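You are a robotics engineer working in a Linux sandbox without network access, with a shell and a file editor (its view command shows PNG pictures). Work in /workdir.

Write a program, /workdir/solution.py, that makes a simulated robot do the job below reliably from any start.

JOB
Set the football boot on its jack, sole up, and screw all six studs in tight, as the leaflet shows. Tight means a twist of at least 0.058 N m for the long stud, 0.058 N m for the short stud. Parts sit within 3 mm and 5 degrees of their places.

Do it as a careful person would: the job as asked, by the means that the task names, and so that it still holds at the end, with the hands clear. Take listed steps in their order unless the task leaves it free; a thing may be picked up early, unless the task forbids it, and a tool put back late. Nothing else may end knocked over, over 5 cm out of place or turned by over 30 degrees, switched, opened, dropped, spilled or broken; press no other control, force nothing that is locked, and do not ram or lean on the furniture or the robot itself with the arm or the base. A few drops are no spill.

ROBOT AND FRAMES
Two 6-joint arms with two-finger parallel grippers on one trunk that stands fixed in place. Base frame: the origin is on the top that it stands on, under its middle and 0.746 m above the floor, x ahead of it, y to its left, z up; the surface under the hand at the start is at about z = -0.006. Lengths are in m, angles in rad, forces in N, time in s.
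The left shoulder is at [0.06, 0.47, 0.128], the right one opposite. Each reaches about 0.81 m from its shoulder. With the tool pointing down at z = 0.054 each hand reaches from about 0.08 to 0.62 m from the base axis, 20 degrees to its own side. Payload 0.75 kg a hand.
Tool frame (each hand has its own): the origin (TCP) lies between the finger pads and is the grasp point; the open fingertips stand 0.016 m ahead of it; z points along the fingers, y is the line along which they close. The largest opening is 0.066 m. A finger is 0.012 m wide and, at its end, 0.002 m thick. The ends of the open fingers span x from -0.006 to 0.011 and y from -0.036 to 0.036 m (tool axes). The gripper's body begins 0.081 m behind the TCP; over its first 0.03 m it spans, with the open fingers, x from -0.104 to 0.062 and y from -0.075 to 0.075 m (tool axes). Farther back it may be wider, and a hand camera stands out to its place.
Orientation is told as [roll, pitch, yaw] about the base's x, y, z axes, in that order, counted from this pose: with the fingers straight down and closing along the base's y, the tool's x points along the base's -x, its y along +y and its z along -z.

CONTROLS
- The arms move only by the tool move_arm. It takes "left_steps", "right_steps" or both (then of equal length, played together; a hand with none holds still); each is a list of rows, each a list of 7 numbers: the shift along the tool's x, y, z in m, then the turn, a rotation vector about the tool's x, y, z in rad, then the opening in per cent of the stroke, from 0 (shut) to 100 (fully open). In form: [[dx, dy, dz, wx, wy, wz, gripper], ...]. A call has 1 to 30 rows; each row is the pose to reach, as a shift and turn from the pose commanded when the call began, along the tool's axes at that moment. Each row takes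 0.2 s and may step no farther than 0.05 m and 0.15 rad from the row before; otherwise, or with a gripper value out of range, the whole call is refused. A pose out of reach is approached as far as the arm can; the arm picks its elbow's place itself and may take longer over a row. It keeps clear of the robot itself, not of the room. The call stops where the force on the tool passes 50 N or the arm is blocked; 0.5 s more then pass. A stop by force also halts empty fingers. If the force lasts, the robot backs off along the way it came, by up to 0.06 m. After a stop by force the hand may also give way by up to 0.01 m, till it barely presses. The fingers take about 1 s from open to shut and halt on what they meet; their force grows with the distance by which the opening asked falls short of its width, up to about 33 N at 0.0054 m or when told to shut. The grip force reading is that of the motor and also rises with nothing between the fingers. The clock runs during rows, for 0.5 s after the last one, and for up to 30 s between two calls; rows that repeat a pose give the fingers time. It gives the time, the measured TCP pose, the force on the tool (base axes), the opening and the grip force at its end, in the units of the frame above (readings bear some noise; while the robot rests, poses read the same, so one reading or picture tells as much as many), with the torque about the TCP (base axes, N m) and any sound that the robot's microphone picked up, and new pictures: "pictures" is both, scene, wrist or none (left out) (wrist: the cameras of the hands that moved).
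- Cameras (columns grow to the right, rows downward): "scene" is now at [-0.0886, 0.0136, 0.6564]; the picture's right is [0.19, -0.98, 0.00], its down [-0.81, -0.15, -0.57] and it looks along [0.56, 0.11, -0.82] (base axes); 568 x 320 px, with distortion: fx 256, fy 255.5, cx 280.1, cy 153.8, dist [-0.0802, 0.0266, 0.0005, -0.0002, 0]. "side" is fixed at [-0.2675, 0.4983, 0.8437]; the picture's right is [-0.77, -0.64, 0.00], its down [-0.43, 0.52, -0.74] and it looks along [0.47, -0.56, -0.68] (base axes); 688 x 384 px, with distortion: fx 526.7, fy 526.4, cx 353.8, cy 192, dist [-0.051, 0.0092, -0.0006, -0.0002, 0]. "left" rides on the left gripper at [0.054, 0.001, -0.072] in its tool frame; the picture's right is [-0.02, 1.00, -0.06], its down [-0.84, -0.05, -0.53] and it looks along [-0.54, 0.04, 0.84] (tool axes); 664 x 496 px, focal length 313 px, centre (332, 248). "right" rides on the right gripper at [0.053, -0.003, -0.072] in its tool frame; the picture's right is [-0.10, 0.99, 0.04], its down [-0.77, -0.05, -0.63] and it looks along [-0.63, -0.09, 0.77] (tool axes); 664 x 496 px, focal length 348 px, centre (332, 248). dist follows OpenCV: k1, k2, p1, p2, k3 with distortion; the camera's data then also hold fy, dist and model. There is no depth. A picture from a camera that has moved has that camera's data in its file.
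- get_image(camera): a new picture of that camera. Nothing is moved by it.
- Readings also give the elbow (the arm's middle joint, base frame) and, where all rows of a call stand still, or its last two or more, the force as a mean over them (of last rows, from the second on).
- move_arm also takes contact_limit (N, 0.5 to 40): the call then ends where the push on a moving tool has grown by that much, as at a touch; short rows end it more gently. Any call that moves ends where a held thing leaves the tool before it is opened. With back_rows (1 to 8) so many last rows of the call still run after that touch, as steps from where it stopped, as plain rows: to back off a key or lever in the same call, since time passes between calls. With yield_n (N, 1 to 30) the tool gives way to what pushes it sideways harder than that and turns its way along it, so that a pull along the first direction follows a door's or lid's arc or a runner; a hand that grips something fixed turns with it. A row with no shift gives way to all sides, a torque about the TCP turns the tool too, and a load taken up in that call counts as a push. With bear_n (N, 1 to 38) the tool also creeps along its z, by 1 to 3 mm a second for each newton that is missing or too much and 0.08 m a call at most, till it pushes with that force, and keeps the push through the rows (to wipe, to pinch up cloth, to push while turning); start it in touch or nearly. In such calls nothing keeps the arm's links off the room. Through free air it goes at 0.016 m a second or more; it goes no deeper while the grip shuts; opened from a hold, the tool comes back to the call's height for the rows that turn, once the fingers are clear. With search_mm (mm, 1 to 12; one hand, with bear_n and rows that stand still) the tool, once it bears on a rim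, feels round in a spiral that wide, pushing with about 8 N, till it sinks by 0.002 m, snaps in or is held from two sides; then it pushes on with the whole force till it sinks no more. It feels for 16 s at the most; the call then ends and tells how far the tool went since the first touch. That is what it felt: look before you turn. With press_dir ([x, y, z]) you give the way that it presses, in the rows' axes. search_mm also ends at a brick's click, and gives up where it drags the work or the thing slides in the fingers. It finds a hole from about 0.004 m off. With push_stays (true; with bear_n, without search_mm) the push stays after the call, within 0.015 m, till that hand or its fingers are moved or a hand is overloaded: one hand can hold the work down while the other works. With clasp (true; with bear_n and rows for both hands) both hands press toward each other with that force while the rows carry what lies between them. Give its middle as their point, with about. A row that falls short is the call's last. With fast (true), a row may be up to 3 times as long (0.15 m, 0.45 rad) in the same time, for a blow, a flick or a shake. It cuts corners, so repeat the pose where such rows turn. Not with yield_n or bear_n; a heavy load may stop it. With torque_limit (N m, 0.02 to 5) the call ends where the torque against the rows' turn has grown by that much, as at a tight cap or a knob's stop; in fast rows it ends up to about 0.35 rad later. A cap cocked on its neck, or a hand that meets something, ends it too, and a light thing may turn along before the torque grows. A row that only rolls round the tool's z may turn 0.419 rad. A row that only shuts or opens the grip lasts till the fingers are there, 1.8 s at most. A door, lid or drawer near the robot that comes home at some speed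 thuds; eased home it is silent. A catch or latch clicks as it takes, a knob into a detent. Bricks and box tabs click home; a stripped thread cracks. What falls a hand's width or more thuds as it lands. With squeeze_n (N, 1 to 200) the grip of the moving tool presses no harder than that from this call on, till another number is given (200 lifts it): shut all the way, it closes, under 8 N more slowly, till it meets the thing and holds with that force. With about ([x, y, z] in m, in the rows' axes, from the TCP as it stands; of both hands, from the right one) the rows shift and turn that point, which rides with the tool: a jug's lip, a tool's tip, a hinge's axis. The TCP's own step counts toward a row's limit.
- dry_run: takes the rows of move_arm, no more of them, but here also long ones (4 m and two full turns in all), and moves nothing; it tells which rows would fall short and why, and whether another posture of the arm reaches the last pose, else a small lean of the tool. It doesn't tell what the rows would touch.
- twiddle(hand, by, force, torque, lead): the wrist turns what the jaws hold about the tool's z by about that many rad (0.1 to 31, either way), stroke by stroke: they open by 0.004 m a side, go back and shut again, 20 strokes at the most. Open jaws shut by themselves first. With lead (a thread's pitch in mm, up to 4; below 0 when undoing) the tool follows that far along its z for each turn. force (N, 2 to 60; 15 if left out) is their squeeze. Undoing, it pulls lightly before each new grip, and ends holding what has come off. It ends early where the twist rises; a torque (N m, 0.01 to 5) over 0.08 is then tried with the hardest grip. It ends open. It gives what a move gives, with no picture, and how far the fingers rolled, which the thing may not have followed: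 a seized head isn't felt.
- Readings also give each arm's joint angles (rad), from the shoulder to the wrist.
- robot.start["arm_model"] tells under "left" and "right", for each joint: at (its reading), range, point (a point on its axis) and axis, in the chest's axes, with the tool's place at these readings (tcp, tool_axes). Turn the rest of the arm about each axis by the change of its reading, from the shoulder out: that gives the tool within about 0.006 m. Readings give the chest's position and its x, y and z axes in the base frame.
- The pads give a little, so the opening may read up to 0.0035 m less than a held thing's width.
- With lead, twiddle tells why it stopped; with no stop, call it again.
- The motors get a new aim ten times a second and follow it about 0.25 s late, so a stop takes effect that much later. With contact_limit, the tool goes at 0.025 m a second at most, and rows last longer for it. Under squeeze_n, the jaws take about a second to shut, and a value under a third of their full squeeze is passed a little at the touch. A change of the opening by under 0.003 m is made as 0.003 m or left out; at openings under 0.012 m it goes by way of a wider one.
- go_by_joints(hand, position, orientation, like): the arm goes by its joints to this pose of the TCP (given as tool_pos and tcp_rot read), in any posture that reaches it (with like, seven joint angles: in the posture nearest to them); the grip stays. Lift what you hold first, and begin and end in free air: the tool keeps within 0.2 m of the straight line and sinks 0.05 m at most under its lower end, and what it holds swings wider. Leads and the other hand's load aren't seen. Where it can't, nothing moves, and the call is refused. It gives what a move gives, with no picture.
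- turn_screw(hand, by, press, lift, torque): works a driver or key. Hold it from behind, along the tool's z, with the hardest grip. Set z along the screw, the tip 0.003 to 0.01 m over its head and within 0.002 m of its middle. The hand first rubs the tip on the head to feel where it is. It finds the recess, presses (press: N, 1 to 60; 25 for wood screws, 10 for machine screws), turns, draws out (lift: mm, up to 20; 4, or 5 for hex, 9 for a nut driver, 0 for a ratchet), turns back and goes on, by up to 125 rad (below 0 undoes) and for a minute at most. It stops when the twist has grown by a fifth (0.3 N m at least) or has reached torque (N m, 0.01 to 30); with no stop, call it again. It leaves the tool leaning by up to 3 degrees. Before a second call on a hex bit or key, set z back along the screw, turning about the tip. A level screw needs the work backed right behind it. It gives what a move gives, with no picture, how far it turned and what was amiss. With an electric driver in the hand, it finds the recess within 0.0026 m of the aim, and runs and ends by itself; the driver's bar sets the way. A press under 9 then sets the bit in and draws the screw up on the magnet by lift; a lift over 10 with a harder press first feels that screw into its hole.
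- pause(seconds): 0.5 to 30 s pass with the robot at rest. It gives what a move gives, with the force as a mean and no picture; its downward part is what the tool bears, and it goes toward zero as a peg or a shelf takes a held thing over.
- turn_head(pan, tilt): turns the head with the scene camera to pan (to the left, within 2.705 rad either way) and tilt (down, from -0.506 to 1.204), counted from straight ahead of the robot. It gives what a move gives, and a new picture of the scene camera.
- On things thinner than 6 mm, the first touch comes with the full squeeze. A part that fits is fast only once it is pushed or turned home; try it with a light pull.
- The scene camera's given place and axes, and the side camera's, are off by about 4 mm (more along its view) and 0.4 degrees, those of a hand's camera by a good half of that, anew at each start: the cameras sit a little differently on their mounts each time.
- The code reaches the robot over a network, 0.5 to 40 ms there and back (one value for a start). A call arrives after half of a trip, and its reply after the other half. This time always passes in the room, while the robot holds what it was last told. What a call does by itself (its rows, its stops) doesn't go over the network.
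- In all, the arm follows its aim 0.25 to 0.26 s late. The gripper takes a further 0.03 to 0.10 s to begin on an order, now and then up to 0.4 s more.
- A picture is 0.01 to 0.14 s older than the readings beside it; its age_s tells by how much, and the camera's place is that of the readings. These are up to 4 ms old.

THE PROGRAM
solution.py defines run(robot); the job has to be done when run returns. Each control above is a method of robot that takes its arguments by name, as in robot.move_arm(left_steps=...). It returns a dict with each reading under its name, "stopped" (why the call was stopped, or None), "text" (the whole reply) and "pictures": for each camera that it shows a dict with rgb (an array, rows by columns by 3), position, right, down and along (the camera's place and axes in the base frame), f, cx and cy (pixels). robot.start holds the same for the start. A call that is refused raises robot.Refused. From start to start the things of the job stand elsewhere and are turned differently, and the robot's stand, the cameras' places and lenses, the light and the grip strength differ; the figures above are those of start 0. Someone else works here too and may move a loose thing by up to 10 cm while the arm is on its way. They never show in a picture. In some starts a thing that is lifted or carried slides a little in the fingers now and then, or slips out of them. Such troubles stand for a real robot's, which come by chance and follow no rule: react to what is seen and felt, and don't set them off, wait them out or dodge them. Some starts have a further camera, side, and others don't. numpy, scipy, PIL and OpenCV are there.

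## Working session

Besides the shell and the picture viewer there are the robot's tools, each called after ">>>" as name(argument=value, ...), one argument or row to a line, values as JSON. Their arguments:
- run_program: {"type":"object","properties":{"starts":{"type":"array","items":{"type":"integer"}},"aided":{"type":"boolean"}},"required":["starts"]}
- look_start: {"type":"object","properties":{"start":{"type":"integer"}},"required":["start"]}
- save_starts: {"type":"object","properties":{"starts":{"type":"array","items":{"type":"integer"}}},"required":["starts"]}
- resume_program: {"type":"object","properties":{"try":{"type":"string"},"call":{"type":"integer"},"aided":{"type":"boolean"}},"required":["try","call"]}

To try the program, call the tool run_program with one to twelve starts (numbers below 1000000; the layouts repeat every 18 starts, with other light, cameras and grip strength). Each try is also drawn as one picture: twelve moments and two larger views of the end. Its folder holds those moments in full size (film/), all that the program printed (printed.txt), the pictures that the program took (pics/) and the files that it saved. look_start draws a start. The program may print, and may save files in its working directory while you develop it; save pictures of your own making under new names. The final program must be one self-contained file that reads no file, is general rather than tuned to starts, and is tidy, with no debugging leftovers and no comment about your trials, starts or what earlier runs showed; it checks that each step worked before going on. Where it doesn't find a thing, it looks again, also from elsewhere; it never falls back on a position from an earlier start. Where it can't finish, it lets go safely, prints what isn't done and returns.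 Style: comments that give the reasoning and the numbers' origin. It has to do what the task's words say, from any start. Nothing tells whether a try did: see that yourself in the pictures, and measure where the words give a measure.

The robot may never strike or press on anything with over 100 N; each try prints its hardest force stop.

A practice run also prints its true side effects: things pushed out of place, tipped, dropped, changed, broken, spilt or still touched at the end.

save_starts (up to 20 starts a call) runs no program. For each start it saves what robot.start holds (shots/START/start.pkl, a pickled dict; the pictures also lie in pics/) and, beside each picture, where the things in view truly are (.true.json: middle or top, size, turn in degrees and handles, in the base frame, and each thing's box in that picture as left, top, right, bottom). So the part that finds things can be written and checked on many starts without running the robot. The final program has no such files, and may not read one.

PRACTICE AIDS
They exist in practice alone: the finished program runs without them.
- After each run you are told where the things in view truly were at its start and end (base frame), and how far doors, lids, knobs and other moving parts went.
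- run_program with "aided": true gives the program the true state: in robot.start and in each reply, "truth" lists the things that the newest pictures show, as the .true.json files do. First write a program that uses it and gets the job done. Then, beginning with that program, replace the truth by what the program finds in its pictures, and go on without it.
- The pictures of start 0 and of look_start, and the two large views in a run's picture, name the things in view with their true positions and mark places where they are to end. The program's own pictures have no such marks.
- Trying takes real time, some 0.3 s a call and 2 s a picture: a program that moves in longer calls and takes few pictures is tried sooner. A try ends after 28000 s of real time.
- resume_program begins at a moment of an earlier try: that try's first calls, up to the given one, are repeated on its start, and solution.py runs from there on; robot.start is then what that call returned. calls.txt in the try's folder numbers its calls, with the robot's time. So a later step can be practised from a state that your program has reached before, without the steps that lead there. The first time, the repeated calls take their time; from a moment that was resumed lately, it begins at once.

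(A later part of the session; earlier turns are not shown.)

```bash
cd /workdir; cat src/30_view* src/40_bench*
```

```text
# ---------------------------------------------------------------- pictures

def sample(image, pixels):
    """The image between its pixels, 0 outside it. A pixel's middle lies at + 0.5."""
    flat = np.clip(pixels, -9, 9999).astype(np.float32).reshape(-1, 2) - 0.5
    count = len(flat)
    flat = np.pad(flat, ((0, 512 - count % 512), (0, 0))).reshape(-1, 512, 2)
    values = cv2.remap(image, flat, None, cv2.INTER_LINEAR)
    return values.reshape(-1, *image.shape[2:])[:count].reshape(pixels.shape[:-1] + image.shape[2:])


def blur(image, sigma):
    return cv2.GaussianBlur(image.astype(np.float32), (0, 0), sigma)


def is_blue(rgb):
    red, green, blue = np.moveaxis(rgb.astype(np.float32), -1, 0)
    return (blue > 1.55 * red + 10) & (blue > 1.22 * green + 5)


class View:
    """A picture with its camera. A hand camera's place follows the arm's known errors."""

    def __init__(self, picture, arm=None):
        self.rgb, self.arm = np.ascontiguousarray(picture["rgb"], np.uint8), arm
        self.focal = np.array([picture["f"], picture.get("fy", picture["f"])])
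        self.centre = np.array([picture["cx"], picture["cy"]])
        self.radial = picture.get("dist", (0, 0))[:2]       # the other terms are under 0.2 px
        axes = axes_from(picture["along"], picture["right"])
        self.camera = pose(axes, picture["position"])
        self.edge_maps = {}
        self.free = np.ones(self.rgb.shape[:2], np.uint8)   # 0 where the fingers are
        if arm:
            self.q_read, self.width = arm.q_read, arm.width
            self.bracket = inverse(arm.as_read) @ self.camera
            self.place(arm.errors)
            self.mask_fingers()

    def place(self, errors):
        self.tool = tool_pose(self.arm.side, self.q_read + Arm.joint_error(self.q_read, errors))
        self.mount = self.bracket @ pose(cv2.Rodrigues(errors[11:14])[0], errors[8:11])
        self.camera = self.tool @ self.mount

    def mask_fingers(self):
        self.free[:] = 1
        for sign in (1, -1):
            pixels = self.project(carry(self.tool, finger_points(self.width, sign)))
            hull = cv2.convexHull(np.clip(pixels, -3000, 3000).astype(np.int32))
            cv2.fillConvexPoly(self.free, hull, 0)
        self.free = cv2.erode(self.free, np.ones((7, 7), np.uint8), borderValue=0)

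    @property
    def eye(self):
        return self.camera[:3, 3]

    def project(self, points):
        local = (np.asarray(points) - self.eye) @ self.camera[:3, :3]
        flat = local[..., :2] / np.maximum(local[..., 2:], 1e-3)
        if self.radial[0]:
            square = np.minimum(np.sum(flat ** 2, -1, keepdims=True), 3)
            flat = flat * (1 + self.radial[0] * square + self.radial[1] * square ** 2)
        return self.centre + self.focal * flat

    def ray(self, pixels):
        flat = bent = (np.asarray(pixels) - self.centre) / self.focal
        for _ in range(5):
            square = np.sum(flat ** 2, -1, keepdims=True)
            flat = bent / (1 + self.radial[0] * square + self.radial[1] * square ** 2)
        return unit(np.concatenate([flat, np.ones_like(square)], -1)) @ self.camera[:3, :3].T

    def on_level(self, pixels, height):
        ray = self.ray(pixels)
        return self.eye + ray * (height - self.eye[2]) / np.minimum(ray[..., 2:], -1e-3)

    def pixels_per_m(self, point):
        return self.focal[0] / max((point - self.eye) @ self.camera[:3, 2], 0.01)

    def sees(self, points, solids=None):
        points = np.asarray(points)
        seen = sample(self.free, self.project(points)) > 0
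        seen &= (points - self.eye) @ self.camera[:3, 2] > 0.02
        return seen & ~solids.hide(self.eye, points).reshape(seen.shape) if solids else seen

    def colours(self, points):
        return sample(self.rgb, self.project(points))

    def edge_map(self, sigma):
        """Colour edges as vectors at twice their normal's angle, 0 to 1 long.

        Each is measured against the strongest edge close by, so a faint outline counts
        nearly as much as a glint, and grain (some 2 grey levels a pixel) hardly at all.
        """
        if sigma not in self.edge_maps:
            smooth = blur(16 * np.sqrt(self.rgb.astype(np.float32)), sigma)
            dx, dy = (cv2.Scharr(smooth, -1, *way) / 32 for way in ((1, 0), (0, 1)))
            xx, yy, xy = (dx * dx).sum(2), (dy * dy).sum(2), (dx * dy).sum(2)
            size = np.sqrt(xx + yy) + 1e-6
            near = cv2.dilate(size, np.ones((2 * round(2 * sigma) + 1,) * 2, np.uint8))
            weight = 1 / (size * (near + 3.5 / sigma))
            self.edge_maps[sigma] = np.dstack([(xx - yy) * weight, 2 * xy * weight])
        return self.edge_maps[sigma]

    def edge_match(self, poses, points, ways, sigma):
        """For each pose and model edge point, -1 to 1: how well an edge runs along it there."""
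        axes, at = poses[:, :3, :3].transpose(0, 2, 1), poses[:, None, :3, 3]
        pixels = self.project(points @ axes + at)
        way = unit(self.project((points + 0.2 * MM * ways) @ axes + at) - pixels)
        found = sample(self.edge_map(sigma), pixels)
        return (found[..., 0] * (way[..., 1] ** 2 - way[..., 0] ** 2)
                - found[..., 1] * 2 * way[..., 0] * way[..., 1])

    def spots(self, darkness, radii, least):
        """The middles of round spots in an image of darkness, the plainest first."""
        layers = []
        for radius in radii:
            smooth = blur(darkness, radius * 0.7)
            xx, yy, xy = (cv2.Sobel(smooth, -1, *way) / 4 for way in ((2, 0), (0, 2), (1, 1)))
            # The smaller curvature: large on a spot, but not along a line or an edge.
            layers.append((-(xx + yy) / 2 - np.hypot((xx - yy) / 2, xy)) * radius ** 2)
        strength = np.max(layers, 0) * self.free
        peak = (strength == cv2.dilate(strength, np.ones((9, 9), np.uint8))) & (strength > least)
        rows, columns = np.nonzero(peak)
        order = np.argsort(-strength[rows, columns])[:60]
        return np.column_stack([columns, rows])[order] + 0.5


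def outline(corners, spacing, closed=True):
    """Evenly spaced points along a line through these corners, and its direction at each."""
    corners = np.array(corners, float)
    if closed:
        corners = np.vstack([corners, corners[:1]])
    sides = np.diff(corners, axis=0)
    ends = np.r_[0, np.cumsum(np.linalg.norm(sides, axis=1))]
    count = max(2, round(ends[-1] / spacing))
    marks = (np.arange(count) + 0.5) * ends[-1] / count
    side = np.searchsorted(ends, marks) - 1
    ways = unit(sides[side])
    return corners[side] + ways * (marks - ends[side])[:, None], ways


def ring(radius, height=0.0, corners=36, phase=0.0):
    angles = phase + np.arange(corners) * 2 * math.pi / corners
    return np.column_stack([radius * np.cos(angles), radius * np.sin(angles),
                            np.full(corners, height)])


def joined(outlines):
    return tuple(np.vstack(part) for part in zip(*outlines))


def find_shape(view, frame, edges, reach):
    """The pixel of a small shape's origin, sought this many pixels round its expected place.

    Gives the pixel and how well the shape fits there (0 to 1).
    """
    points, ways = edges
    across = view.camera[:3, :2].T / view.pixels_per_m(frame[:3, 3])

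    def score(offsets, sigma=0.8):
        poses = np.tile(frame, (len(offsets), 1, 1))
        poses[:, :3, 3] += offsets @ across
        return view.edge_match(poses, points, ways, sigma).mean(1)

    steps = np.arange(-reach, reach + 0.1, 1.0)
    offsets = grid(steps, steps).reshape(-1, 2)
    best, fit = climb(score, offsets[np.argmax(score(offsets))], [0.5, 0.5], 4, 40)
    return view.project(frame[:3, 3] + best @ across), fit


def match_pattern(view, points, spots, reach, within):
    """Pair known points with spots, allowing for a camera that points off by `reach` rad.

    Two pairs fix a shift, turn and small zoom of the picture; the one that brings most points
    to `within` pixels of a spot wins. Gives {index of the point: pixel}.
    """
    as_complex = np.array([1, 1j])
    expected, found = view.project(points) @ as_complex, spots @ as_complex
    near = [np.nonzero(np.abs(found - pixel) < reach * view.focal[0])[0] for pixel in expected]
    best, pairs = 0, {}
    for i, j in itertools.combinations(range(len(points)), 2):
        for a, b in itertools.product(near[i], near[j]):
            zoom = (found[b] - found[a]) / (expected[j] - expected[i])
            if abs(zoom - 1) > 1.3 * reach:
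                continue
            gaps = np.abs((found[a] + zoom * (expected - expected[i]))[:, None] - found)
            value = (np.clip(1.5 - 0.5 * gaps.min(1) / within, 0, None) @ (gaps.min(1) < within)
                     - abs(found[a] - expected[i]) / view.focal[0])
            if value > best:
                best = value
                pairs = {k: spots[row.argmin()] for k, row in enumerate(gaps) if row.min() < within}
    return pairs


def crossing(views, points):
    """Where the lines of sight to these points, one in each view, come nearest together."""
    across = [np.eye(3) - np.outer(*[unit(point - view.eye)] * 2)
              for view, point in zip(views, points)]
    return np.linalg.solve(sum(across), sum(part @ point for part, point in zip(across, points)))


# ------------------------------------------------------------ jack and rack
# Sizes are in mm, measured in calibrated pictures of a set whose rack holes are 49 mm apart.
# Jack, rack, boot and studs share one scale, which is found with the calibration.
# The jack's frame: on the table under the middle of its plate, x toward the toe cradle.

PLATE, RACK = (93, 53, 9.8), (42, 73.5, 15.7)       # half length, half width, height
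BOLTS = np.array([(x, y, 12.5) for x in (-78.3, 78.3) for y in (-39.2, 39.2)])
RACK_HOLES = np.array([(x, y, RACK[2]) for x in (-24.5, 24.5) for y in (-49, 0, 49)])
PIN = np.array([-45.5, 0.0, 48.3])                  # the pin's tip
SEAT = 31.0                                         # height of the shoulder under the pin
# The leaflet, in m: an A3 sheet that leans back from its lower edge.
SHEET = np.array([(0, -0.21, 0), (0, 0.21, 0), (0.134, 0.21, 0.265), (0.134, -0.21, 0.265)])


def flat_poses(rows, height):
    """Level poses from rows of x, y and heading."""
    zero = np.zeros(len(rows))
    return varied(np.eye(4), np.column_stack([rows[:, :2], zero + height, zero, zero, rows[:, 2]]))


def mean_under(view, image, poses, points):
    places = points @ poses[:, :3, :3].transpose(0, 2, 1) + poses[:, None, :3, 3]
    return sample(image.astype(np.float32), view.project(places)).mean(1)


def rim(size, wider):
    x, y = size[0] + wider, size[1] + wider
    return outline([(x, y, size[2]), (-x, y, size[2]), (-x, -y, size[2]), (x, -y, size[2])],
                   10)[0] * MM


def warmth(rgb, table):
    """0 on the table, about 1 on wood and 2 on orange, whatever the colour cast."""
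    return np.log((rgb + 8.0) / (table + 8.0)) @ [2, -1, -1]


def woodiness(view):
    return np.clip(warmth(view.rgb, table_colour(view)) / 0.7, 0, 1)


def table_colour(view):
    places = grid(np.arange(0.08, 0.42, 0.01), np.arange(-0.35, 0.35, 0.01), [0]).reshape(-1, 3)
    seen = view.sees(places)
    return np.median(view.colours(places[seen]) if seen.any() else view.rgb[0], 0)


def fingertip_edges(opening):
    """The outline of both fingertips as the hand's own camera sees it."""
    lines = [((-7.1, 1.5, 2), (-2, 0, 16)), ((-2, 0, 16), (7.7, 0, 16)),
             ((7.7, 2.3, 16), (11.3, 7.05, 2))]
    return joined(outline((np.array(line) * MM + [0, opening / 2, 0]) * [1, sign, 1], MM, False)
                  for line in lines for sign in (1, -1))


def fingertip_offset(view):
    """How far the camera truly sits from its given place, told by the open fingertips."""
    edges, tool = fingertip_edges(view.width), view.camera @ inverse(view.bracket)

    def score(offsets, sigma=0.7):
        poses = varied(tool, np.column_stack([offsets, 0 * offsets]))
        return view.edge_match(poses, *edges, sigma).mean(1)

    offsets = grid(*[np.arange(-8, 8.1) * MM] * 3).reshape(-1, 3)
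    best, _ = climb(lambda rows: score(rows, 1.5), offsets[np.argmax(score(offsets, 2.5))], [MM] * 3)
    return -climb(score, best, [0.3 * MM] * 3)[0]


class Bench:
    """Where jack, rack and leaflet stand; and the arms' errors, which are solved with them."""

    # What each unknown may be expected to be off by: an arm's errors, then `numbers`.
    ARM_SPREAD = np.array([0.03, 0.015, 0.02, 0.06, 0.06, 0.08, 0.005, 0.005]
                          + [0.00025] * 3 + [0.005] * 3)
    SPREAD = np.array([0.012, 0.012, 0.006, 0.03, 0.04, 0.012, 0.003, 0.01])

    def __init__(self, arms):
        self.arms = arms
        self.numbers = self.guess = None    # jack x, y, z, heading; scale; rack x, y, heading
        self.leaflet = None
        self.sightings = {}                 # view: {landmark's index: pixel}
        self.camera_offsets = {arm: [] for arm in arms}

    @staticmethod
    def frames(numbers):
        jack = pose(rot_z(numbers[3]), numbers[:3])
        return jack, jack @ pose(rot_z(numbers[7]), [numbers[5], numbers[6], 0])

    jack = property(lambda self: self.frames(self.numbers)[0])
    rack = property(lambda self: self.frames(self.numbers)[1])
    table = property(lambda self: self.numbers[2])
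    mm = property(lambda self: self.numbers[4] * MM)    # one of the model's mm, in m

    def landmarks(self, numbers):
        """The six rack holes, then the four bolts."""
        jack, rack = self.frames(numbers)
        mm = numbers[4] * MM
        return np.vstack([carry(rack, RACK_HOLES * mm), carry(jack, BOLTS * mm)])

    def ground(self, points):
        """The height of what lies under these points: table, plate or rack."""
        height = np.full(np.shape(points)[:-1], self.table)
        for frame, size in ((self.jack, PLATE), (self.rack, RACK)):
            local = np.abs(carry(inverse(frame), points)[..., :2]) / self.mm
            height = np.where((local < size[:2]).all(-1), self.table + size[2] * self.mm, height)
        return height

    def solids(self):
        base = np.eye(4)
        # The trunk with its leaning mast, and the arms' feet.
        solids = [box(base, [-0.06, -0.06, 0], [0.06, 0.06, 0.1], 0.06),
                  rod([0, 0, 0.05], [-0.15, 0, 0.45], 0.04)]
        for shoulder in SHOULDER.values():
            solids += [box(shift(shoulder), [-0.22, -0.115, -0.14], [0.125, 0.115, -0.105]),
                       box(shift(shoulder), [-0.09, -0.09, -0.14], [0.09, 0.09, 0.04], 0.09)]
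        if self.numbers is None:
            return solids + [box(base, [-1, -1, -1], [1, 1, 0.02]),
                             box(base, [0.05, -0.35, 0], [0.8, 0.4, 0.12])]
        solids.append(box(base, [-1, -1, -1], [1, 1, self.table]))
        if self.leaflet is not None:
            sheet = self.leaflet @ pose(axes_from(SHEET[3] - SHEET[0], [1, 0, 0]))
            solids += [box(sheet, [-0.006, -0.218, 0], [0.03, 0.218, 0.305]),
                       box(self.leaflet, [0.05, -0.218, 0], [0.2, 0.218, 0.1]),
                       box(self.leaflet, [0.1, -0.218, 0], [0.2, 0.218, 0.21])]
        jack, mm = self.jack, self.mm
        parts = [(jack, (-PLATE[0], -PLATE[1], -9), PLATE, 14),
                 (self.rack, (-RACK[0], -RACK[1], -9), RACK, 6),
                 (jack, (50, -17, 0), (63, 6, 64), 0),          # the cradle's post,
                 (jack, (52, -50, 62), (64, 40, 71), 0),        # its bar
                 (jack, (52, -50, 62), (64, -43, 101), 0),      # and its cheeks
                 (jack, (52, 33, 62), (64, 40, 101), 0)]
        cone = jack @ shift(PIN * [1, 1, 0] * mm)
        parts += [(cone, (-radius, -radius, 0), (radius, radius, top), radius)
                  for radius, top in ((20, 15), (17, 22), (14, SEAT), (4, PIN[2]))]
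        return solids + [box(frame, np.array(low) * mm, np.array(high) * mm, rounding * mm)
                         for frame, low, high, rounding in parts]

    def find_roughly(self, view):
        """Jack and rack in the head's picture: a dark slab with a wooden one beside it."""
        table = table_colour(view)
        wood = woodiness(view)
        dark = np.clip(2 * np.log((table[1] + 8) / (view.rgb[..., 1] + 8.0)), -0.5, 1)
        dark *= (1 - wood) * ~is_blue(view.rgb)

        def slab(image, size, rows, width):
            poses = flat_poses(rows, -0.005)
            return (mean_under(view, image, poses, rim(size, -width))
                    - mean_under(view, image, poses, rim(size, width)))

        rows = grid(np.arange(0.08, 0.56, 0.015), np.arange(-0.45, 0.45, 0.015),
                    np.arange(0, math.pi, 0.2)).reshape(-1, 3)
        rack, rack_fit = climb(lambda rows: slab(wood, RACK, rows, 3) + slab(wood, RACK, rows, 7),
                               rows[np.argmax(slab(wood, RACK, rows, 14))], [0.007, 0.007, 0.1], 12)
        rows = np.array([(*(rack[:2] - apart * rot_z(way)[:2, 0]), way)
                         for way in (rack[2], rack[2] - math.pi)
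                         for apart in np.arange(0.14, 0.3, 0.005)])
        jack, jack_fit = climb(lambda rows: slab(dark, PLATE, rows, 4) + slab(dark, PLATE, rows, 8),
                               rows[np.argmax(slab(dark, PLATE, rows, 10))], [0.004, 0.004, 0.02])
        if rack_fit < 0.7 or jack_fit < 0.2:
            return False
        self.guess = np.array([*jack[:2], -0.005, jack[2], 0.98, length((rack - jack)[:2]), 0, 0])
        self.numbers = self.guess.copy()
        return True

    def find_leaflet(self, view):
        """The leaflet in the head's picture: far more red light than the green table gives."""
        white = np.clip(np.log((view.rgb[..., 0] + 8.0) / (table_colour(view)[0] + 8)) / 0.45, 0, 1)
        edge = outline(SHEET, 0.025)[0]
        outward = unit(edge - SHEET.mean(0))

        def score(rows, width):
            poses = flat_poses(rows, self.table)
            return (mean_under(view, white, poses, edge - width * outward)
                    - mean_under(view, white, poses, edge + width * outward))

        rows = grid(np.arange(0.24, 0.7, 0.02), np.arange(-0.4, 0.4, 0.02),
                    np.arange(-0.9, 0.9, 0.1)).reshape(-1, 3)
        starts = rows[np.argsort(-score(rows, 0.02))[:4]]
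        best, fit = max((climb(lambda rows: score(rows, 0.004) + score(rows, 0.01), start,
                               [0.012, 0.012, 0.05], 10) for start in starts), key=lambda r: r[1])
        if fit > 0.6:
            self.leaflet = flat_poses(best[None], self.table)[0]
        return fit > 0.6

    def note_holes(self, view, reach):
        """Pick the rack's holes out of a picture whose camera may point well off."""
        holes = self.landmarks(self.numbers)[:6]
        radius = 2.5 * MM * view.pixels_per_m(holes.mean(0))
        wood = blur(woodiness(view), 3 * radius)
        spots = view.spots(-np.log(view.rgb[..., 0] + 20.0), radius * np.array([0.6, 0.9, 1.3]),
                           np.where(wood > 0.6, 0.08, np.inf))
        pairs = match_pattern(view, holes, spots, reach, 3 + 25 * reach)
        # The pattern, slid on by one hole, would still match four.
        if len(pairs) >= 5:
            self.sightings[view] = pairs
            self.camera_offsets[view.arm].append(fingertip_offset(view))
        return len(pairs) >= 5

    def note_landmarks(self, view, reach, solids):
        """Find each landmark exactly, within this many pixels of where it is expected."""
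        view.place(view.arm.errors)
        shapes = [ring(2.55)] * 6 + [ring(5.3, corners=6, phase=math.pi / 2)] * 4
        places = self.landmarks(self.numbers)
        found = {}
        for index, (place, shape) in enumerate(zip(places, shapes)):
            if view.sees(place + ring(5, 0.5, 6) * MM, solids).all():
                pixel, fit = find_shape(view, pose(self.jack[:3, :3], place),
                                        outline(shape * self.mm, 0.7 * MM), reach)
                if fit > (0.36 if reach > 2 else 0.25):
                    found[index] = pixel
        self.sightings[view] = found

    def misses(self, view, errors, places):
        view.place(errors)
        seen = self.sightings[view]
        # A bolt's shiny head is found less exactly than a hole.
        weights = np.where(np.array(list(seen)) < 6, 1, 0.5)[:, None]
        return (weights * (view.project(places[list(seen)]) - list(seen.values()))).ravel()

    def solve(self, rounds=4):
        """Adjust the arms' errors and the bench to all sightings; gives the median miss in px."""
        spread = np.r_[np.tile(self.ARM_SPREAD, 2), self.SPREAD]
        prior = np.r_[np.zeros(28), self.guess]
        for k, arm in enumerate(self.arms):
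            if self.camera_offsets[arm]:
                prior[14 * k + 8:14 * k + 11] = np.median(self.camera_offsets[arm], 0)
        x = np.r_[self.arms[0].errors, self.arms[1].errors, self.numbers]
        # The fingertips fix where the camera is as seen from them, 0.1 m along its view, so
        # a turn of the camera has to come with the matching shift.
        mixing = np.eye(36)
        for k in (0, 14):
            mixing[k + 8:k + 11, k + 11:k + 14] = np.cross(np.eye(3), [-0.05, 0, 0.085]).T
        weighted = mixing / spread[:, None]
        for count in range(rounds):
            normal, slope, all_misses = weighted.T @ weighted, weighted.T @ weighted @ (x - prior), []
            places = self.landmarks(x[28:])
            nudged = [self.landmarks(x[28:] + 1e-5 * step) for step in np.eye(8)]
            for view in filter(self.sightings.get, self.sightings):
                own = 14 * self.arms.index(view.arm) + np.arange(14)
                columns = [self.misses(view, x[own] + 1e-5 * step, places) for step in np.eye(14)]
                columns += [self.misses(view, x[own], others) for others in nudged]
                miss = self.misses(view, x[own], places)
                jacobian, used = (np.array(columns) - miss).T / 1e-5, np.r_[own, 28:36]
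                # Good sightings agree to 0.3 px; wild ones lose their weight round by round.
                weights = 1 / 0.3 ** 2 / (1 + (miss / max(0.7, 20 / 5 ** count)) ** 2)
                normal[np.ix_(used, used)] += jacobian.T @ (weights[:, None] * jacobian)
                slope[used] += jacobian.T @ (weights * miss)
                all_misses += list(np.abs(miss))
            x = x - np.linalg.solve(normal, slope)
        self.arms[0].errors, self.arms[1].errors, self.numbers = x[:14], x[14:28], x[28:]
        for view in self.sightings:
            view.place(view.arm.errors)
        return float(np.median(all_misses)) if all_misses else math.inf
```

```bash
cd /workdir; cat src/50_boot* src/70_workshop*
```

```text
# ----------------------------------------------------------------- the boot
# Its frame: under the last's pin hole, on the plane that it stands on; x toward the toe.

# Cuts across the blue upper: x, y of the middle, half width, top.
UPPER = np.array([(-44, 0, 5, 40), (-40, 0, 14, 54), (-30, 0, 24, 60), (-15, 0, 27.5, 61),
                  (0, 0, 27.5, 61), (18, 0, 27, 62), (36, 0, 27, 63), (55, 1.5, 30, 59),
                  (75, 4, 35, 50), (95, 5.5, 37, 42), (112, 6.5, 34.5, 36), (126, 7, 27, 29),
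                  (135, 7, 18, 20), (139, 7, 7, 13)])
WELT, LAST_TOP = 9.0, 80.0
# The mouths of the threaded inserts: four in the forefoot, then two in the heel.
SOCKETS = np.array([(x, y + side * apart, 0) for x, y, apart in
                    ((107.9, 6.1, 20.65), (62.7, 2.35, 20.65), (-18.2, 0, 17.1)) for side in (1, -1)])
INSERT, BOSS = 4.1, 9.6         # radii of the brass and of the raised ring round it
# The sole's outline, 2 mm back from the bosses.
SOLE = np.array([(x, y, 2) for x, y in (
    (-45.1, -6.6), (-43.1, -14), (-39.3, -20.4), (-33.4, -25.1), (-26.3, -27.8), (-2.2, -28.3),
    (18.1, -26.8), (36.9, -26.8), (50.6, -27.8), (72.3, -32.1), (86.2, -33), (93.8, -32.7),
    (106.3, -30.1), (114, -27.6), (123.4, -22.7), (129.5, -17.7), (133.7, -12), (138.4, -1.5),
    (138.5, 14.1), (136.2, 21.5), (132.9, 27.9), (128.3, 33.3), (122.9, 37.2), (117.6, 39.7),
    (110, 41.5), (98.8, 42.3), (89.5, 42), (82, 40.8), (69.6, 37.6), (49.3, 30.6), (30.7, 27.4),
    (21.9, 26.8), (5.6, 28.1), (-25.5, 28.2), (-33.4, 25.3), (-39.3, 20.4), (-43, 14.3), (-45, 6.6))])


def boot_skin():
    """Points on the boot, their outward normals, and which of them are blue."""
    angles = np.linspace(0.02, math.pi - 0.02, 17)
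    reach = (np.abs(np.cos(angles)) ** 2.8 + np.sin(angles) ** 2.8) ** (-1 / 2.8)   # a squarish arch
    x, middle, half, top = UPPER.T[:, :, None]
    upper = np.stack([x + 0 * angles, middle + half * reach * np.cos(angles),
                      WELT + (top - WELT) * reach * np.sin(angles)], -1)
    normals = unit(np.cross(np.gradient(upper, axis=1), np.gradient(upper, axis=0)))
    laces = (x > 45) & (x < 100) & (np.abs(upper[..., 1] - middle) < 19)
    blue = (upper[..., 2] < 50) & ~laces
    parts = [(upper[blue], normals[blue])]
    parts += [(np.array([(x, middle + side * half, 2)]), -UP[None])
              for x, middle, half, _ in UPPER[1:-1] for side in (-0.8, 0, 0.8)]
    parts += [(np.array([(x, 13 * side, 80 - 8 * abs(side))]), np.array([(0, side, 1 - abs(side))]))
              for x in (-20, -8, 4, 16, 28) for side in (-1, 0, 1)]
    points, normals = joined(parts)
    return points, normals, np.arange(len(points)) < blue.sum()


SKIN = boot_skin()


def boot_solids(frame, mm):
    parts = [((-46, -28, 0), (62, 28, 50), 24), ((-42, -22, 0), (60, 22, 64), 20),
             ((-31, -13.5, 0), (41, 13.5, LAST_TOP), 13), ((52, -33, 0), (140, 44, 28), 34),
             ((40, -24, 0), (118, 33, 42), 24), ((40, -20, 0), (88, 25, 54), 18)]
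    return [box(frame, np.array(low) * mm, np.array(high) * mm, rounding * mm)
            for low, high, rounding in parts]


def boot_balls(mm):
    last = [(x, 0, LAST_TOP - 3) for x in (-28, 38)]
    points = np.vstack([SKIN[0][SKIN[2]][::2], SKIN[0][~SKIN[2]], last])
    return np.column_stack([points, np.full(len(points), 3)]) * mm


def blue_depth(view):
    """How many pixels each pixel lies inside the blue; negative outside, 0 behind the fingers."""
    blue = is_blue(blur(view.rgb, 0.7)).astype(np.uint8)
    blue = ndimage.binary_fill_holes(cv2.morphologyEx(blue, cv2.MORPH_CLOSE, np.ones((3, 3))))
    hidden = view.free == 0
    return (ndimage.distance_transform_edt(blue | hidden)
            - ndimage.distance_transform_edt(~blue & ~hidden)).astype(np.float32) * view.free


def boot_match(views, depths, poses, mm, blunt):
    """For each pose, about 0 to 1: blue where the upper shows, none on sole, last and around.

    `blunt` is the miss, in m, beyond which a point counts as simply wrong.
    """
    points, normals, blue = SKIN
    axes, at = poses[:, :3, :3].transpose(0, 2, 1), poses[:, None, :3, 3]
    places, outward = points * mm @ axes + at, normals @ axes
    total = 0
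    for view, depth in zip(views, depths):
        facing = np.sum(unit(view.eye - places) * outward, -1)
        size = blunt * view.pixels_per_m(at.mean((0, 1)))
        on = np.clip(sample(depth, view.project(places)) / size, -1, 1)
        beside = np.clip(sample(depth, view.project(places + 2 * MM * outward)) / size, 0, 1)
        worth = np.where(blue, np.minimum(on, 0.25), -np.maximum(on, 0)) * (facing > 0)
        total += (worth - beside * (np.abs(facing) < 0.15)).sum(1)
    return total / (0.25 * 0.6 * blue.sum() * len(views))


def find_standing_boot(views, bench):
    """The pose of a boot that stands on the table, and how well it fits."""
    depths = [blue_depth(view) for view in views]

    def score(rows, blunt):
        poses = flat_poses(rows, bench.table) @ shift([-0.045, 0, 0])
        return boot_match(views, depths, poses, bench.mm, blunt)

    places = grid(np.arange(0, 0.6, 0.015), np.arange(-0.45, 0.5, 0.015), [0.03]).reshape(-1, 3)
    inside = np.max([sample(depth, view.project(places)) for view, depth in zip(views, depths)], 0)
    # The middle of the toe cap, 60 mm ahead of the boot's own, is blue from wherever it is seen.
    rows = np.array([(x - 0.06 * math.cos(way), y - 0.06 * math.sin(way), way)
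                     for x, y, _ in places[np.argsort(-inside)[:80]]
                     for way in np.arange(0, 2 * math.pi, 0.2)])
    starts = rows[np.argsort(-score(rows, 0.02))[:6]]
    best, fit = max((climb(lambda rows: score(rows, 0.005), start, [0.008, 0.008, 0.15], 8, 60)
                     for start in starts), key=lambda result: result[1])
    return flat_poses(best[None], bench.table)[0] @ shift([-0.045, 0, 0]), fit


def dark_marks(view):
    """The middles of dark oval marks on an even, bright ground."""
    blue = blur(view.rgb[..., 2], 0.8)          # brass is dark in blue even where it glints
    ground = cv2.morphologyEx(blue, cv2.MORPH_CLOSE, np.ones((75, 75)))
    marks, corner = [], np.array(blue.shape[::-1]) - 1
    for share in (0.65, 0.52, 0.4, 0.3):
        dark = (blue < share * ground).astype(np.uint8)
        for contour in cv2.findContours(dark, cv2.RETR_LIST, cv2.CHAIN_APPROX_NONE)[0]:
            hull = cv2.convexHull(contour)[:, 0]
            moments = cv2.moments(hull)
            if not 20 < moments["m00"] < 6000:
                continue
            middle = np.array([moments["m10"], moments["m01"]]) / moments["m00"]
            inner, outer = (sample(blue, np.clip(middle + k * (hull - middle) + 0.5, 1, corner))
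                            for k in (0.5, 1.7))
            if np.median(inner) < 0.65 * np.percentile(outer, 10) and all(
                    length(middle - mark) > 2 + 0.5 * moments["m00"] ** 0.5 for mark in marks):
                marks.append(middle + 0.5)
    return np.reshape(marks, (-1, 2))


def match_sole(view, expected, mm, reach):
    """The boot's pose, within `reach` of the expected one, that puts most sockets on marks."""
    sockets, marks = SOCKETS * mm, dark_marks(view)
    rays = view.ray(marks)
    flat = rays @ view.camera[:3, :3]
    flat = flat[:, :2] / flat[:, 2:]
    near = [np.nonzero(np.linalg.norm(np.cross(rays, place - view.eye), axis=1) < reach)[0]
            for place in carry(expected, sockets)]
    ends = np.vstack([sockets, LAST_TOP * mm * UP])
    best, found = 3, None
    for three in map(list, itertools.combinations(range(6), 3)):
        for chosen in map(list, itertools.product(*(near[k] for k in three))):
            if len(set(chosen)) < 3 or len({k % 2 for k in three}) < 2:
                continue
            _, turns, shifts = cv2.solveP3P(sockets[three], flat[chosen], np.eye(3), None,
                                            cv2.SOLVEPNP_AP3P)
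            for vector, at in zip(turns, shifts):
                boot = view.camera @ pose(cv2.Rodrigues(vector)[0], at.ravel())
                off = np.linalg.norm(carry(boot, ends) - carry(expected, ends), axis=1).max()
                if off < 2 * reach:
                    gaps = np.cross(rays, carry(boot, sockets)[:, None] - view.eye)
                    gaps = np.linalg.norm(gaps, axis=2).min(1) / (2.5 * MM)
                    value = np.sum((gaps < 1) * (1 - 0.3 * gaps)) - 0.3 * off / reach
                    if value > best:
                        best, found = value, boot
    return found


def find_sole(view, expected, mm, reach, lean=0.3):
    """The boot's pose from four or more of its sockets, or None.

    `lean` is how far, in rad, it may be expected to be tilted from the expected pose.
    """
    boot = match_sole(view, expected, mm, reach)
    return None if boot is None else refine_sole(view, boot, expected, mm, lean)


def refine_sole(view, boot, expected, mm, lean):
    edges, places, pixels = outline(ring(INSERT * mm), 0.6 * MM), [], []
    for socket in SOCKETS * mm:
        frame = boot @ shift(socket)
        if view.sees(carry(frame, edges[0])).mean() > 0.8:
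            pixel, fit = find_shape(view, frame, edges, 1 + 2.5 * MM * view.pixels_per_m(frame[:3, 3]))
            if fit > 0.42:
                places.append(socket)
                pixels.append(pixel)
    if len(places) < 4:
        return None

    def misses(change):
        trial = varied(boot, change[None])[0]
        tilt = np.cross(trial[:3, 2], expected[:3, 2])
        return np.r_[(view.project(carry(trial, places)) - pixels).ravel() / 0.4, tilt / lean]

    result = least_squares(misses, np.zeros(6), loss="soft_l1", x_scale=[MM] * 3 + [0.01] * 3)
    return varied(boot, result.x[None])[0]


def sole_edges(eye):
    """The edges of the sole that show from this eye, all in the boot's frame and in mm."""
    points, ways = outline(SOLE, 2)
    facing = np.sum(np.cross(ways, UP) * unit(eye - points), 1) > 0.05
    rings = [outline(socket + ring(radius), spacing) for socket in SOCKETS
             for radius, spacing in ((INSERT, 1), (BOSS, 4))]
    return joined([(points, ways), (points[facing] + (WELT - 2) * UP, ways[facing])] + rings)


def track_sole(view, boot, mm, hiding, reach=6 * MM, depth=1.5 * MM):
    """The pose of a boot that lies within `reach` of this one, and how well its sole fits."""
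    points, ways = sole_edges(carry(inverse(boot), view.eye) / mm)
    seen = view.sees(carry(boot, points * mm), hiding)
    if seen.sum() < 20:
        return boot, 0.0
    middle = points[seen].mean(0) * mm
    frame, edges = boot @ shift(middle), (points[seen] * mm - middle, ways[seen])
    # The unknowns: two shifts in the sole's plane, one along the line of sight, and the heading.
    changes = np.eye(6)[[0, 1, 2, 5]]
    changes[2, :3] = unit(carry(inverse(frame), view.eye))

    def score(rows, sigma=2.0):
        return view.edge_match(varied(frame, rows @ changes), *edges, sigma).mean(1)

    steps = np.arange(-reach, 1.01 * reach, MM)
    rows = grid(steps, steps, [0], [-0.03, 0, 0.03]).reshape(-1, 4)
    best, _ = climb(score, rows[np.argmax(score(rows))], [0.5 * MM, 0.5 * MM, depth, 0.012], 6, 80)
    best, fit = climb(lambda rows: score(rows, 1.0), best, [0.2 * MM, 0.2 * MM, depth / 2, 0.004], 6, 80)
    return varied(frame, best[None] @ changes)[0] @ shift(-middle), fit


# -------------------------------------------------------------- the workshop

class Workshop:
    """The robot, all that it knows of the things before it, and its ways of looking."""

    def __init__(self, robot):
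        self.robot = robot
        self.left, self.right = self.arms = [Arm(robot, side, self.obstacles)
                                             for side in ("left", "right")]
        self.brackets = {arm: View(robot.start["pictures"][arm.side], arm).bracket
                         for arm in self.arms}
        self.bench = Bench(self.arms)
        self.boot = None        # the boot's pose while it rests somewhere
        self.studs = []         # those that lie or stand at a known place

    def other(self, arm):
        return self.left if arm is self.right else self.right

    def nearest_arm(self, place):
        """The arm to look or work at a place with; the other one makes way."""
        arm = min(self.arms, key=lambda arm: length(place - SHOULDER[arm.side])
                  + 0.3 * length(place - arm.tool[:3, 3]))
        self.other(arm).park()
        return arm

    def furniture(self):
        boot = [] if self.boot is None else boot_solids(self.boot, self.bench.mm)
        return self.bench.solids() + boot

    def things(self, but=None):
        return self.furniture() + [stud.solid() for stud in self.studs if stud is not but]

    def obstacles(self, arm):
        other = self.other(arm)
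        return self.things() + other.solids(other.q)

    def picture(self, arm):
        return View(self.robot.get_image(camera=arm.side)["pictures"][arm.side], arm)

    def overview(self, pan=0.0, tilt=0.98):
        return View(self.robot.turn_head(pan=pan, tilt=tilt)["pictures"]["scene"])

    def viewpoints(self, arm, target, distances, slant, count=500, toward=-UP):
        """Reachable tool poses, with their joints, from which the camera has the target a
        little beyond its fingertips, looking at most `slant` off the given direction."""
        eye = self.brackets[arm][:3, 3]
        sight = axes_from([0.005, 0, 0.02] - eye, [1, 0, 0])
        middle = axes_from(toward, [1, 0.1, 0.1])
        found = []
        for _ in range(count):
            side, spin = RANDOM.uniform(-math.pi, math.pi, 2)
            looking = middle @ rot_z(side) @ rot_y(slant * RANDOM.uniform() ** 0.7) @ rot_z(spin)
            tool = pose(looking @ sight.T, target - RANDOM.uniform(*distances) * looking[:, 2])
            tool = tool @ shift(-eye)
            q = joints_for(arm.side, tool)
            if in_range(q):
                found.append((tool, q))
        return found

    def in_sight(self, arm, tool, points, solids):
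        """Which points the hand's camera would see from this tool pose, fingers open."""
        camera = tool @ self.brackets[arm]
        x, y, z = carry(inverse(camera), points).T
        # Above the fingertips the whole width is free, below them only the gap.
        framed = (np.abs(y) < 0.58 * z) & (np.abs(x) < np.where(y < -0.25 * z, 0.8, 0.25) * z)
        return framed & ~solids.hide(camera[:3, 3], points)

    def look_at(self, arm, points, distances, slant=0.7, toward=-UP):
        """A picture of these points from a clear viewpoint: near, square on and easy to reach."""
        solids, balls = arm.surroundings()
        hiding, target = Solids(self.furniture()), points.mean(0)

        def cost(choice):
            tool, q = choice
            sight = target - carry(tool, self.brackets[arm][:3, 3])
            return (10 * (1 - self.in_sight(arm, tool, points, hiding).mean()) + 20 * length(sight)
                    + 2 * angle_between(sight, toward) + 0.5 * length(q - arm.q) + awkwardness(q))

        for tool, q in sorted(self.viewpoints(arm, target, distances, slant, 1500, toward), key=cost):
            if arm.clearance(q, solids, balls) > arm.margin:
                arm.travel(tool)
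                return self.picture(arm)
        raise Trouble(f"the {arm.side} hand has nowhere to look from")

    def calibrate(self, arm, wanted=6):
        """Look at holes and bolts from very different postures and solve for the arm's errors."""
        bench, taken, views = self.bench, [], []
        for attempt in range(wanted + 6):
            marks = bench.landmarks(bench.numbers) + MM * UP
            solids, balls = arm.surroundings()

            def worth(choice):
                tool, q = choice
                seen = self.in_sight(arm, tool, marks, solids)
                novelty = min((length((q - other) * [2, 2, 1.5, 1, 1, 0.5]) for other in taken),
                              default=-length(q - arm.q))
                return 3 * seen[:6].all() + 0.2 * seen.sum() + novelty - awkwardness(q)

            choices = [choice for part in (0.15, 0.35, 0.5) for choice in self.viewpoints(
                arm, between(bench.rack, bench.jack, part)[:3, 3], (0.2, 0.4), 0.85)]
            # Till it is calibrated, the hand may be 15 mm and 8 degrees from where it is read.
            tool, q = next((choice for choice in sorted(choices, key=worth, reverse=True)
                            if arm.clearance(choice[1], solids, balls) > arm.margin + 0.015),
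                           (None, None))
            if tool is None:
                continue
            arm.travel(tool)
            taken.append(q)
            view = self.picture(arm)
            if bench.note_holes(view, 0.2 if len(views) < 2 else 0.08):
                bench.solve()
                holes = bench.sightings[view]
                bench.note_landmarks(view, 12, solids)
                bench.sightings[view] = holes | bench.sightings[view]
                bench.solve()
                views.append(view)
            if len(views) == wanted:
                arm.margin = 0.015
                return views
        raise Trouble(f"the {arm.side} hand's camera does not make out the rack's holes")

    def get_bearings(self):
        """Find jack, rack and leaflet and calibrate both arms; gives the pictures taken."""
        for arm in self.arms:
            arm.park()
        for pan, tilt in ((0, 0.98), (-0.3, 0.9), (0.3, 1.05)):
            overview = self.overview(pan, tilt)
            if self.bench.find_roughly(overview) and self.bench.find_leaflet(overview):
                break
        if self.bench.numbers is None:
            raise Trouble("jack and rack are not to be seen")
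        self.boot = find_standing_boot([overview], self.bench)[0]
        views = []
        for arm in (self.right, self.left):
            self.other(arm).park()
            views += self.calibrate(arm)
        for reach in (6, 2):
            for view in views:
                self.bench.note_landmarks(view, reach, Solids(self.furniture()))
            miss = self.bench.solve(6)
        if miss > 0.8:
            raise Trouble("the arms' calibration does not agree with the pictures")
        return views + [overview]
```

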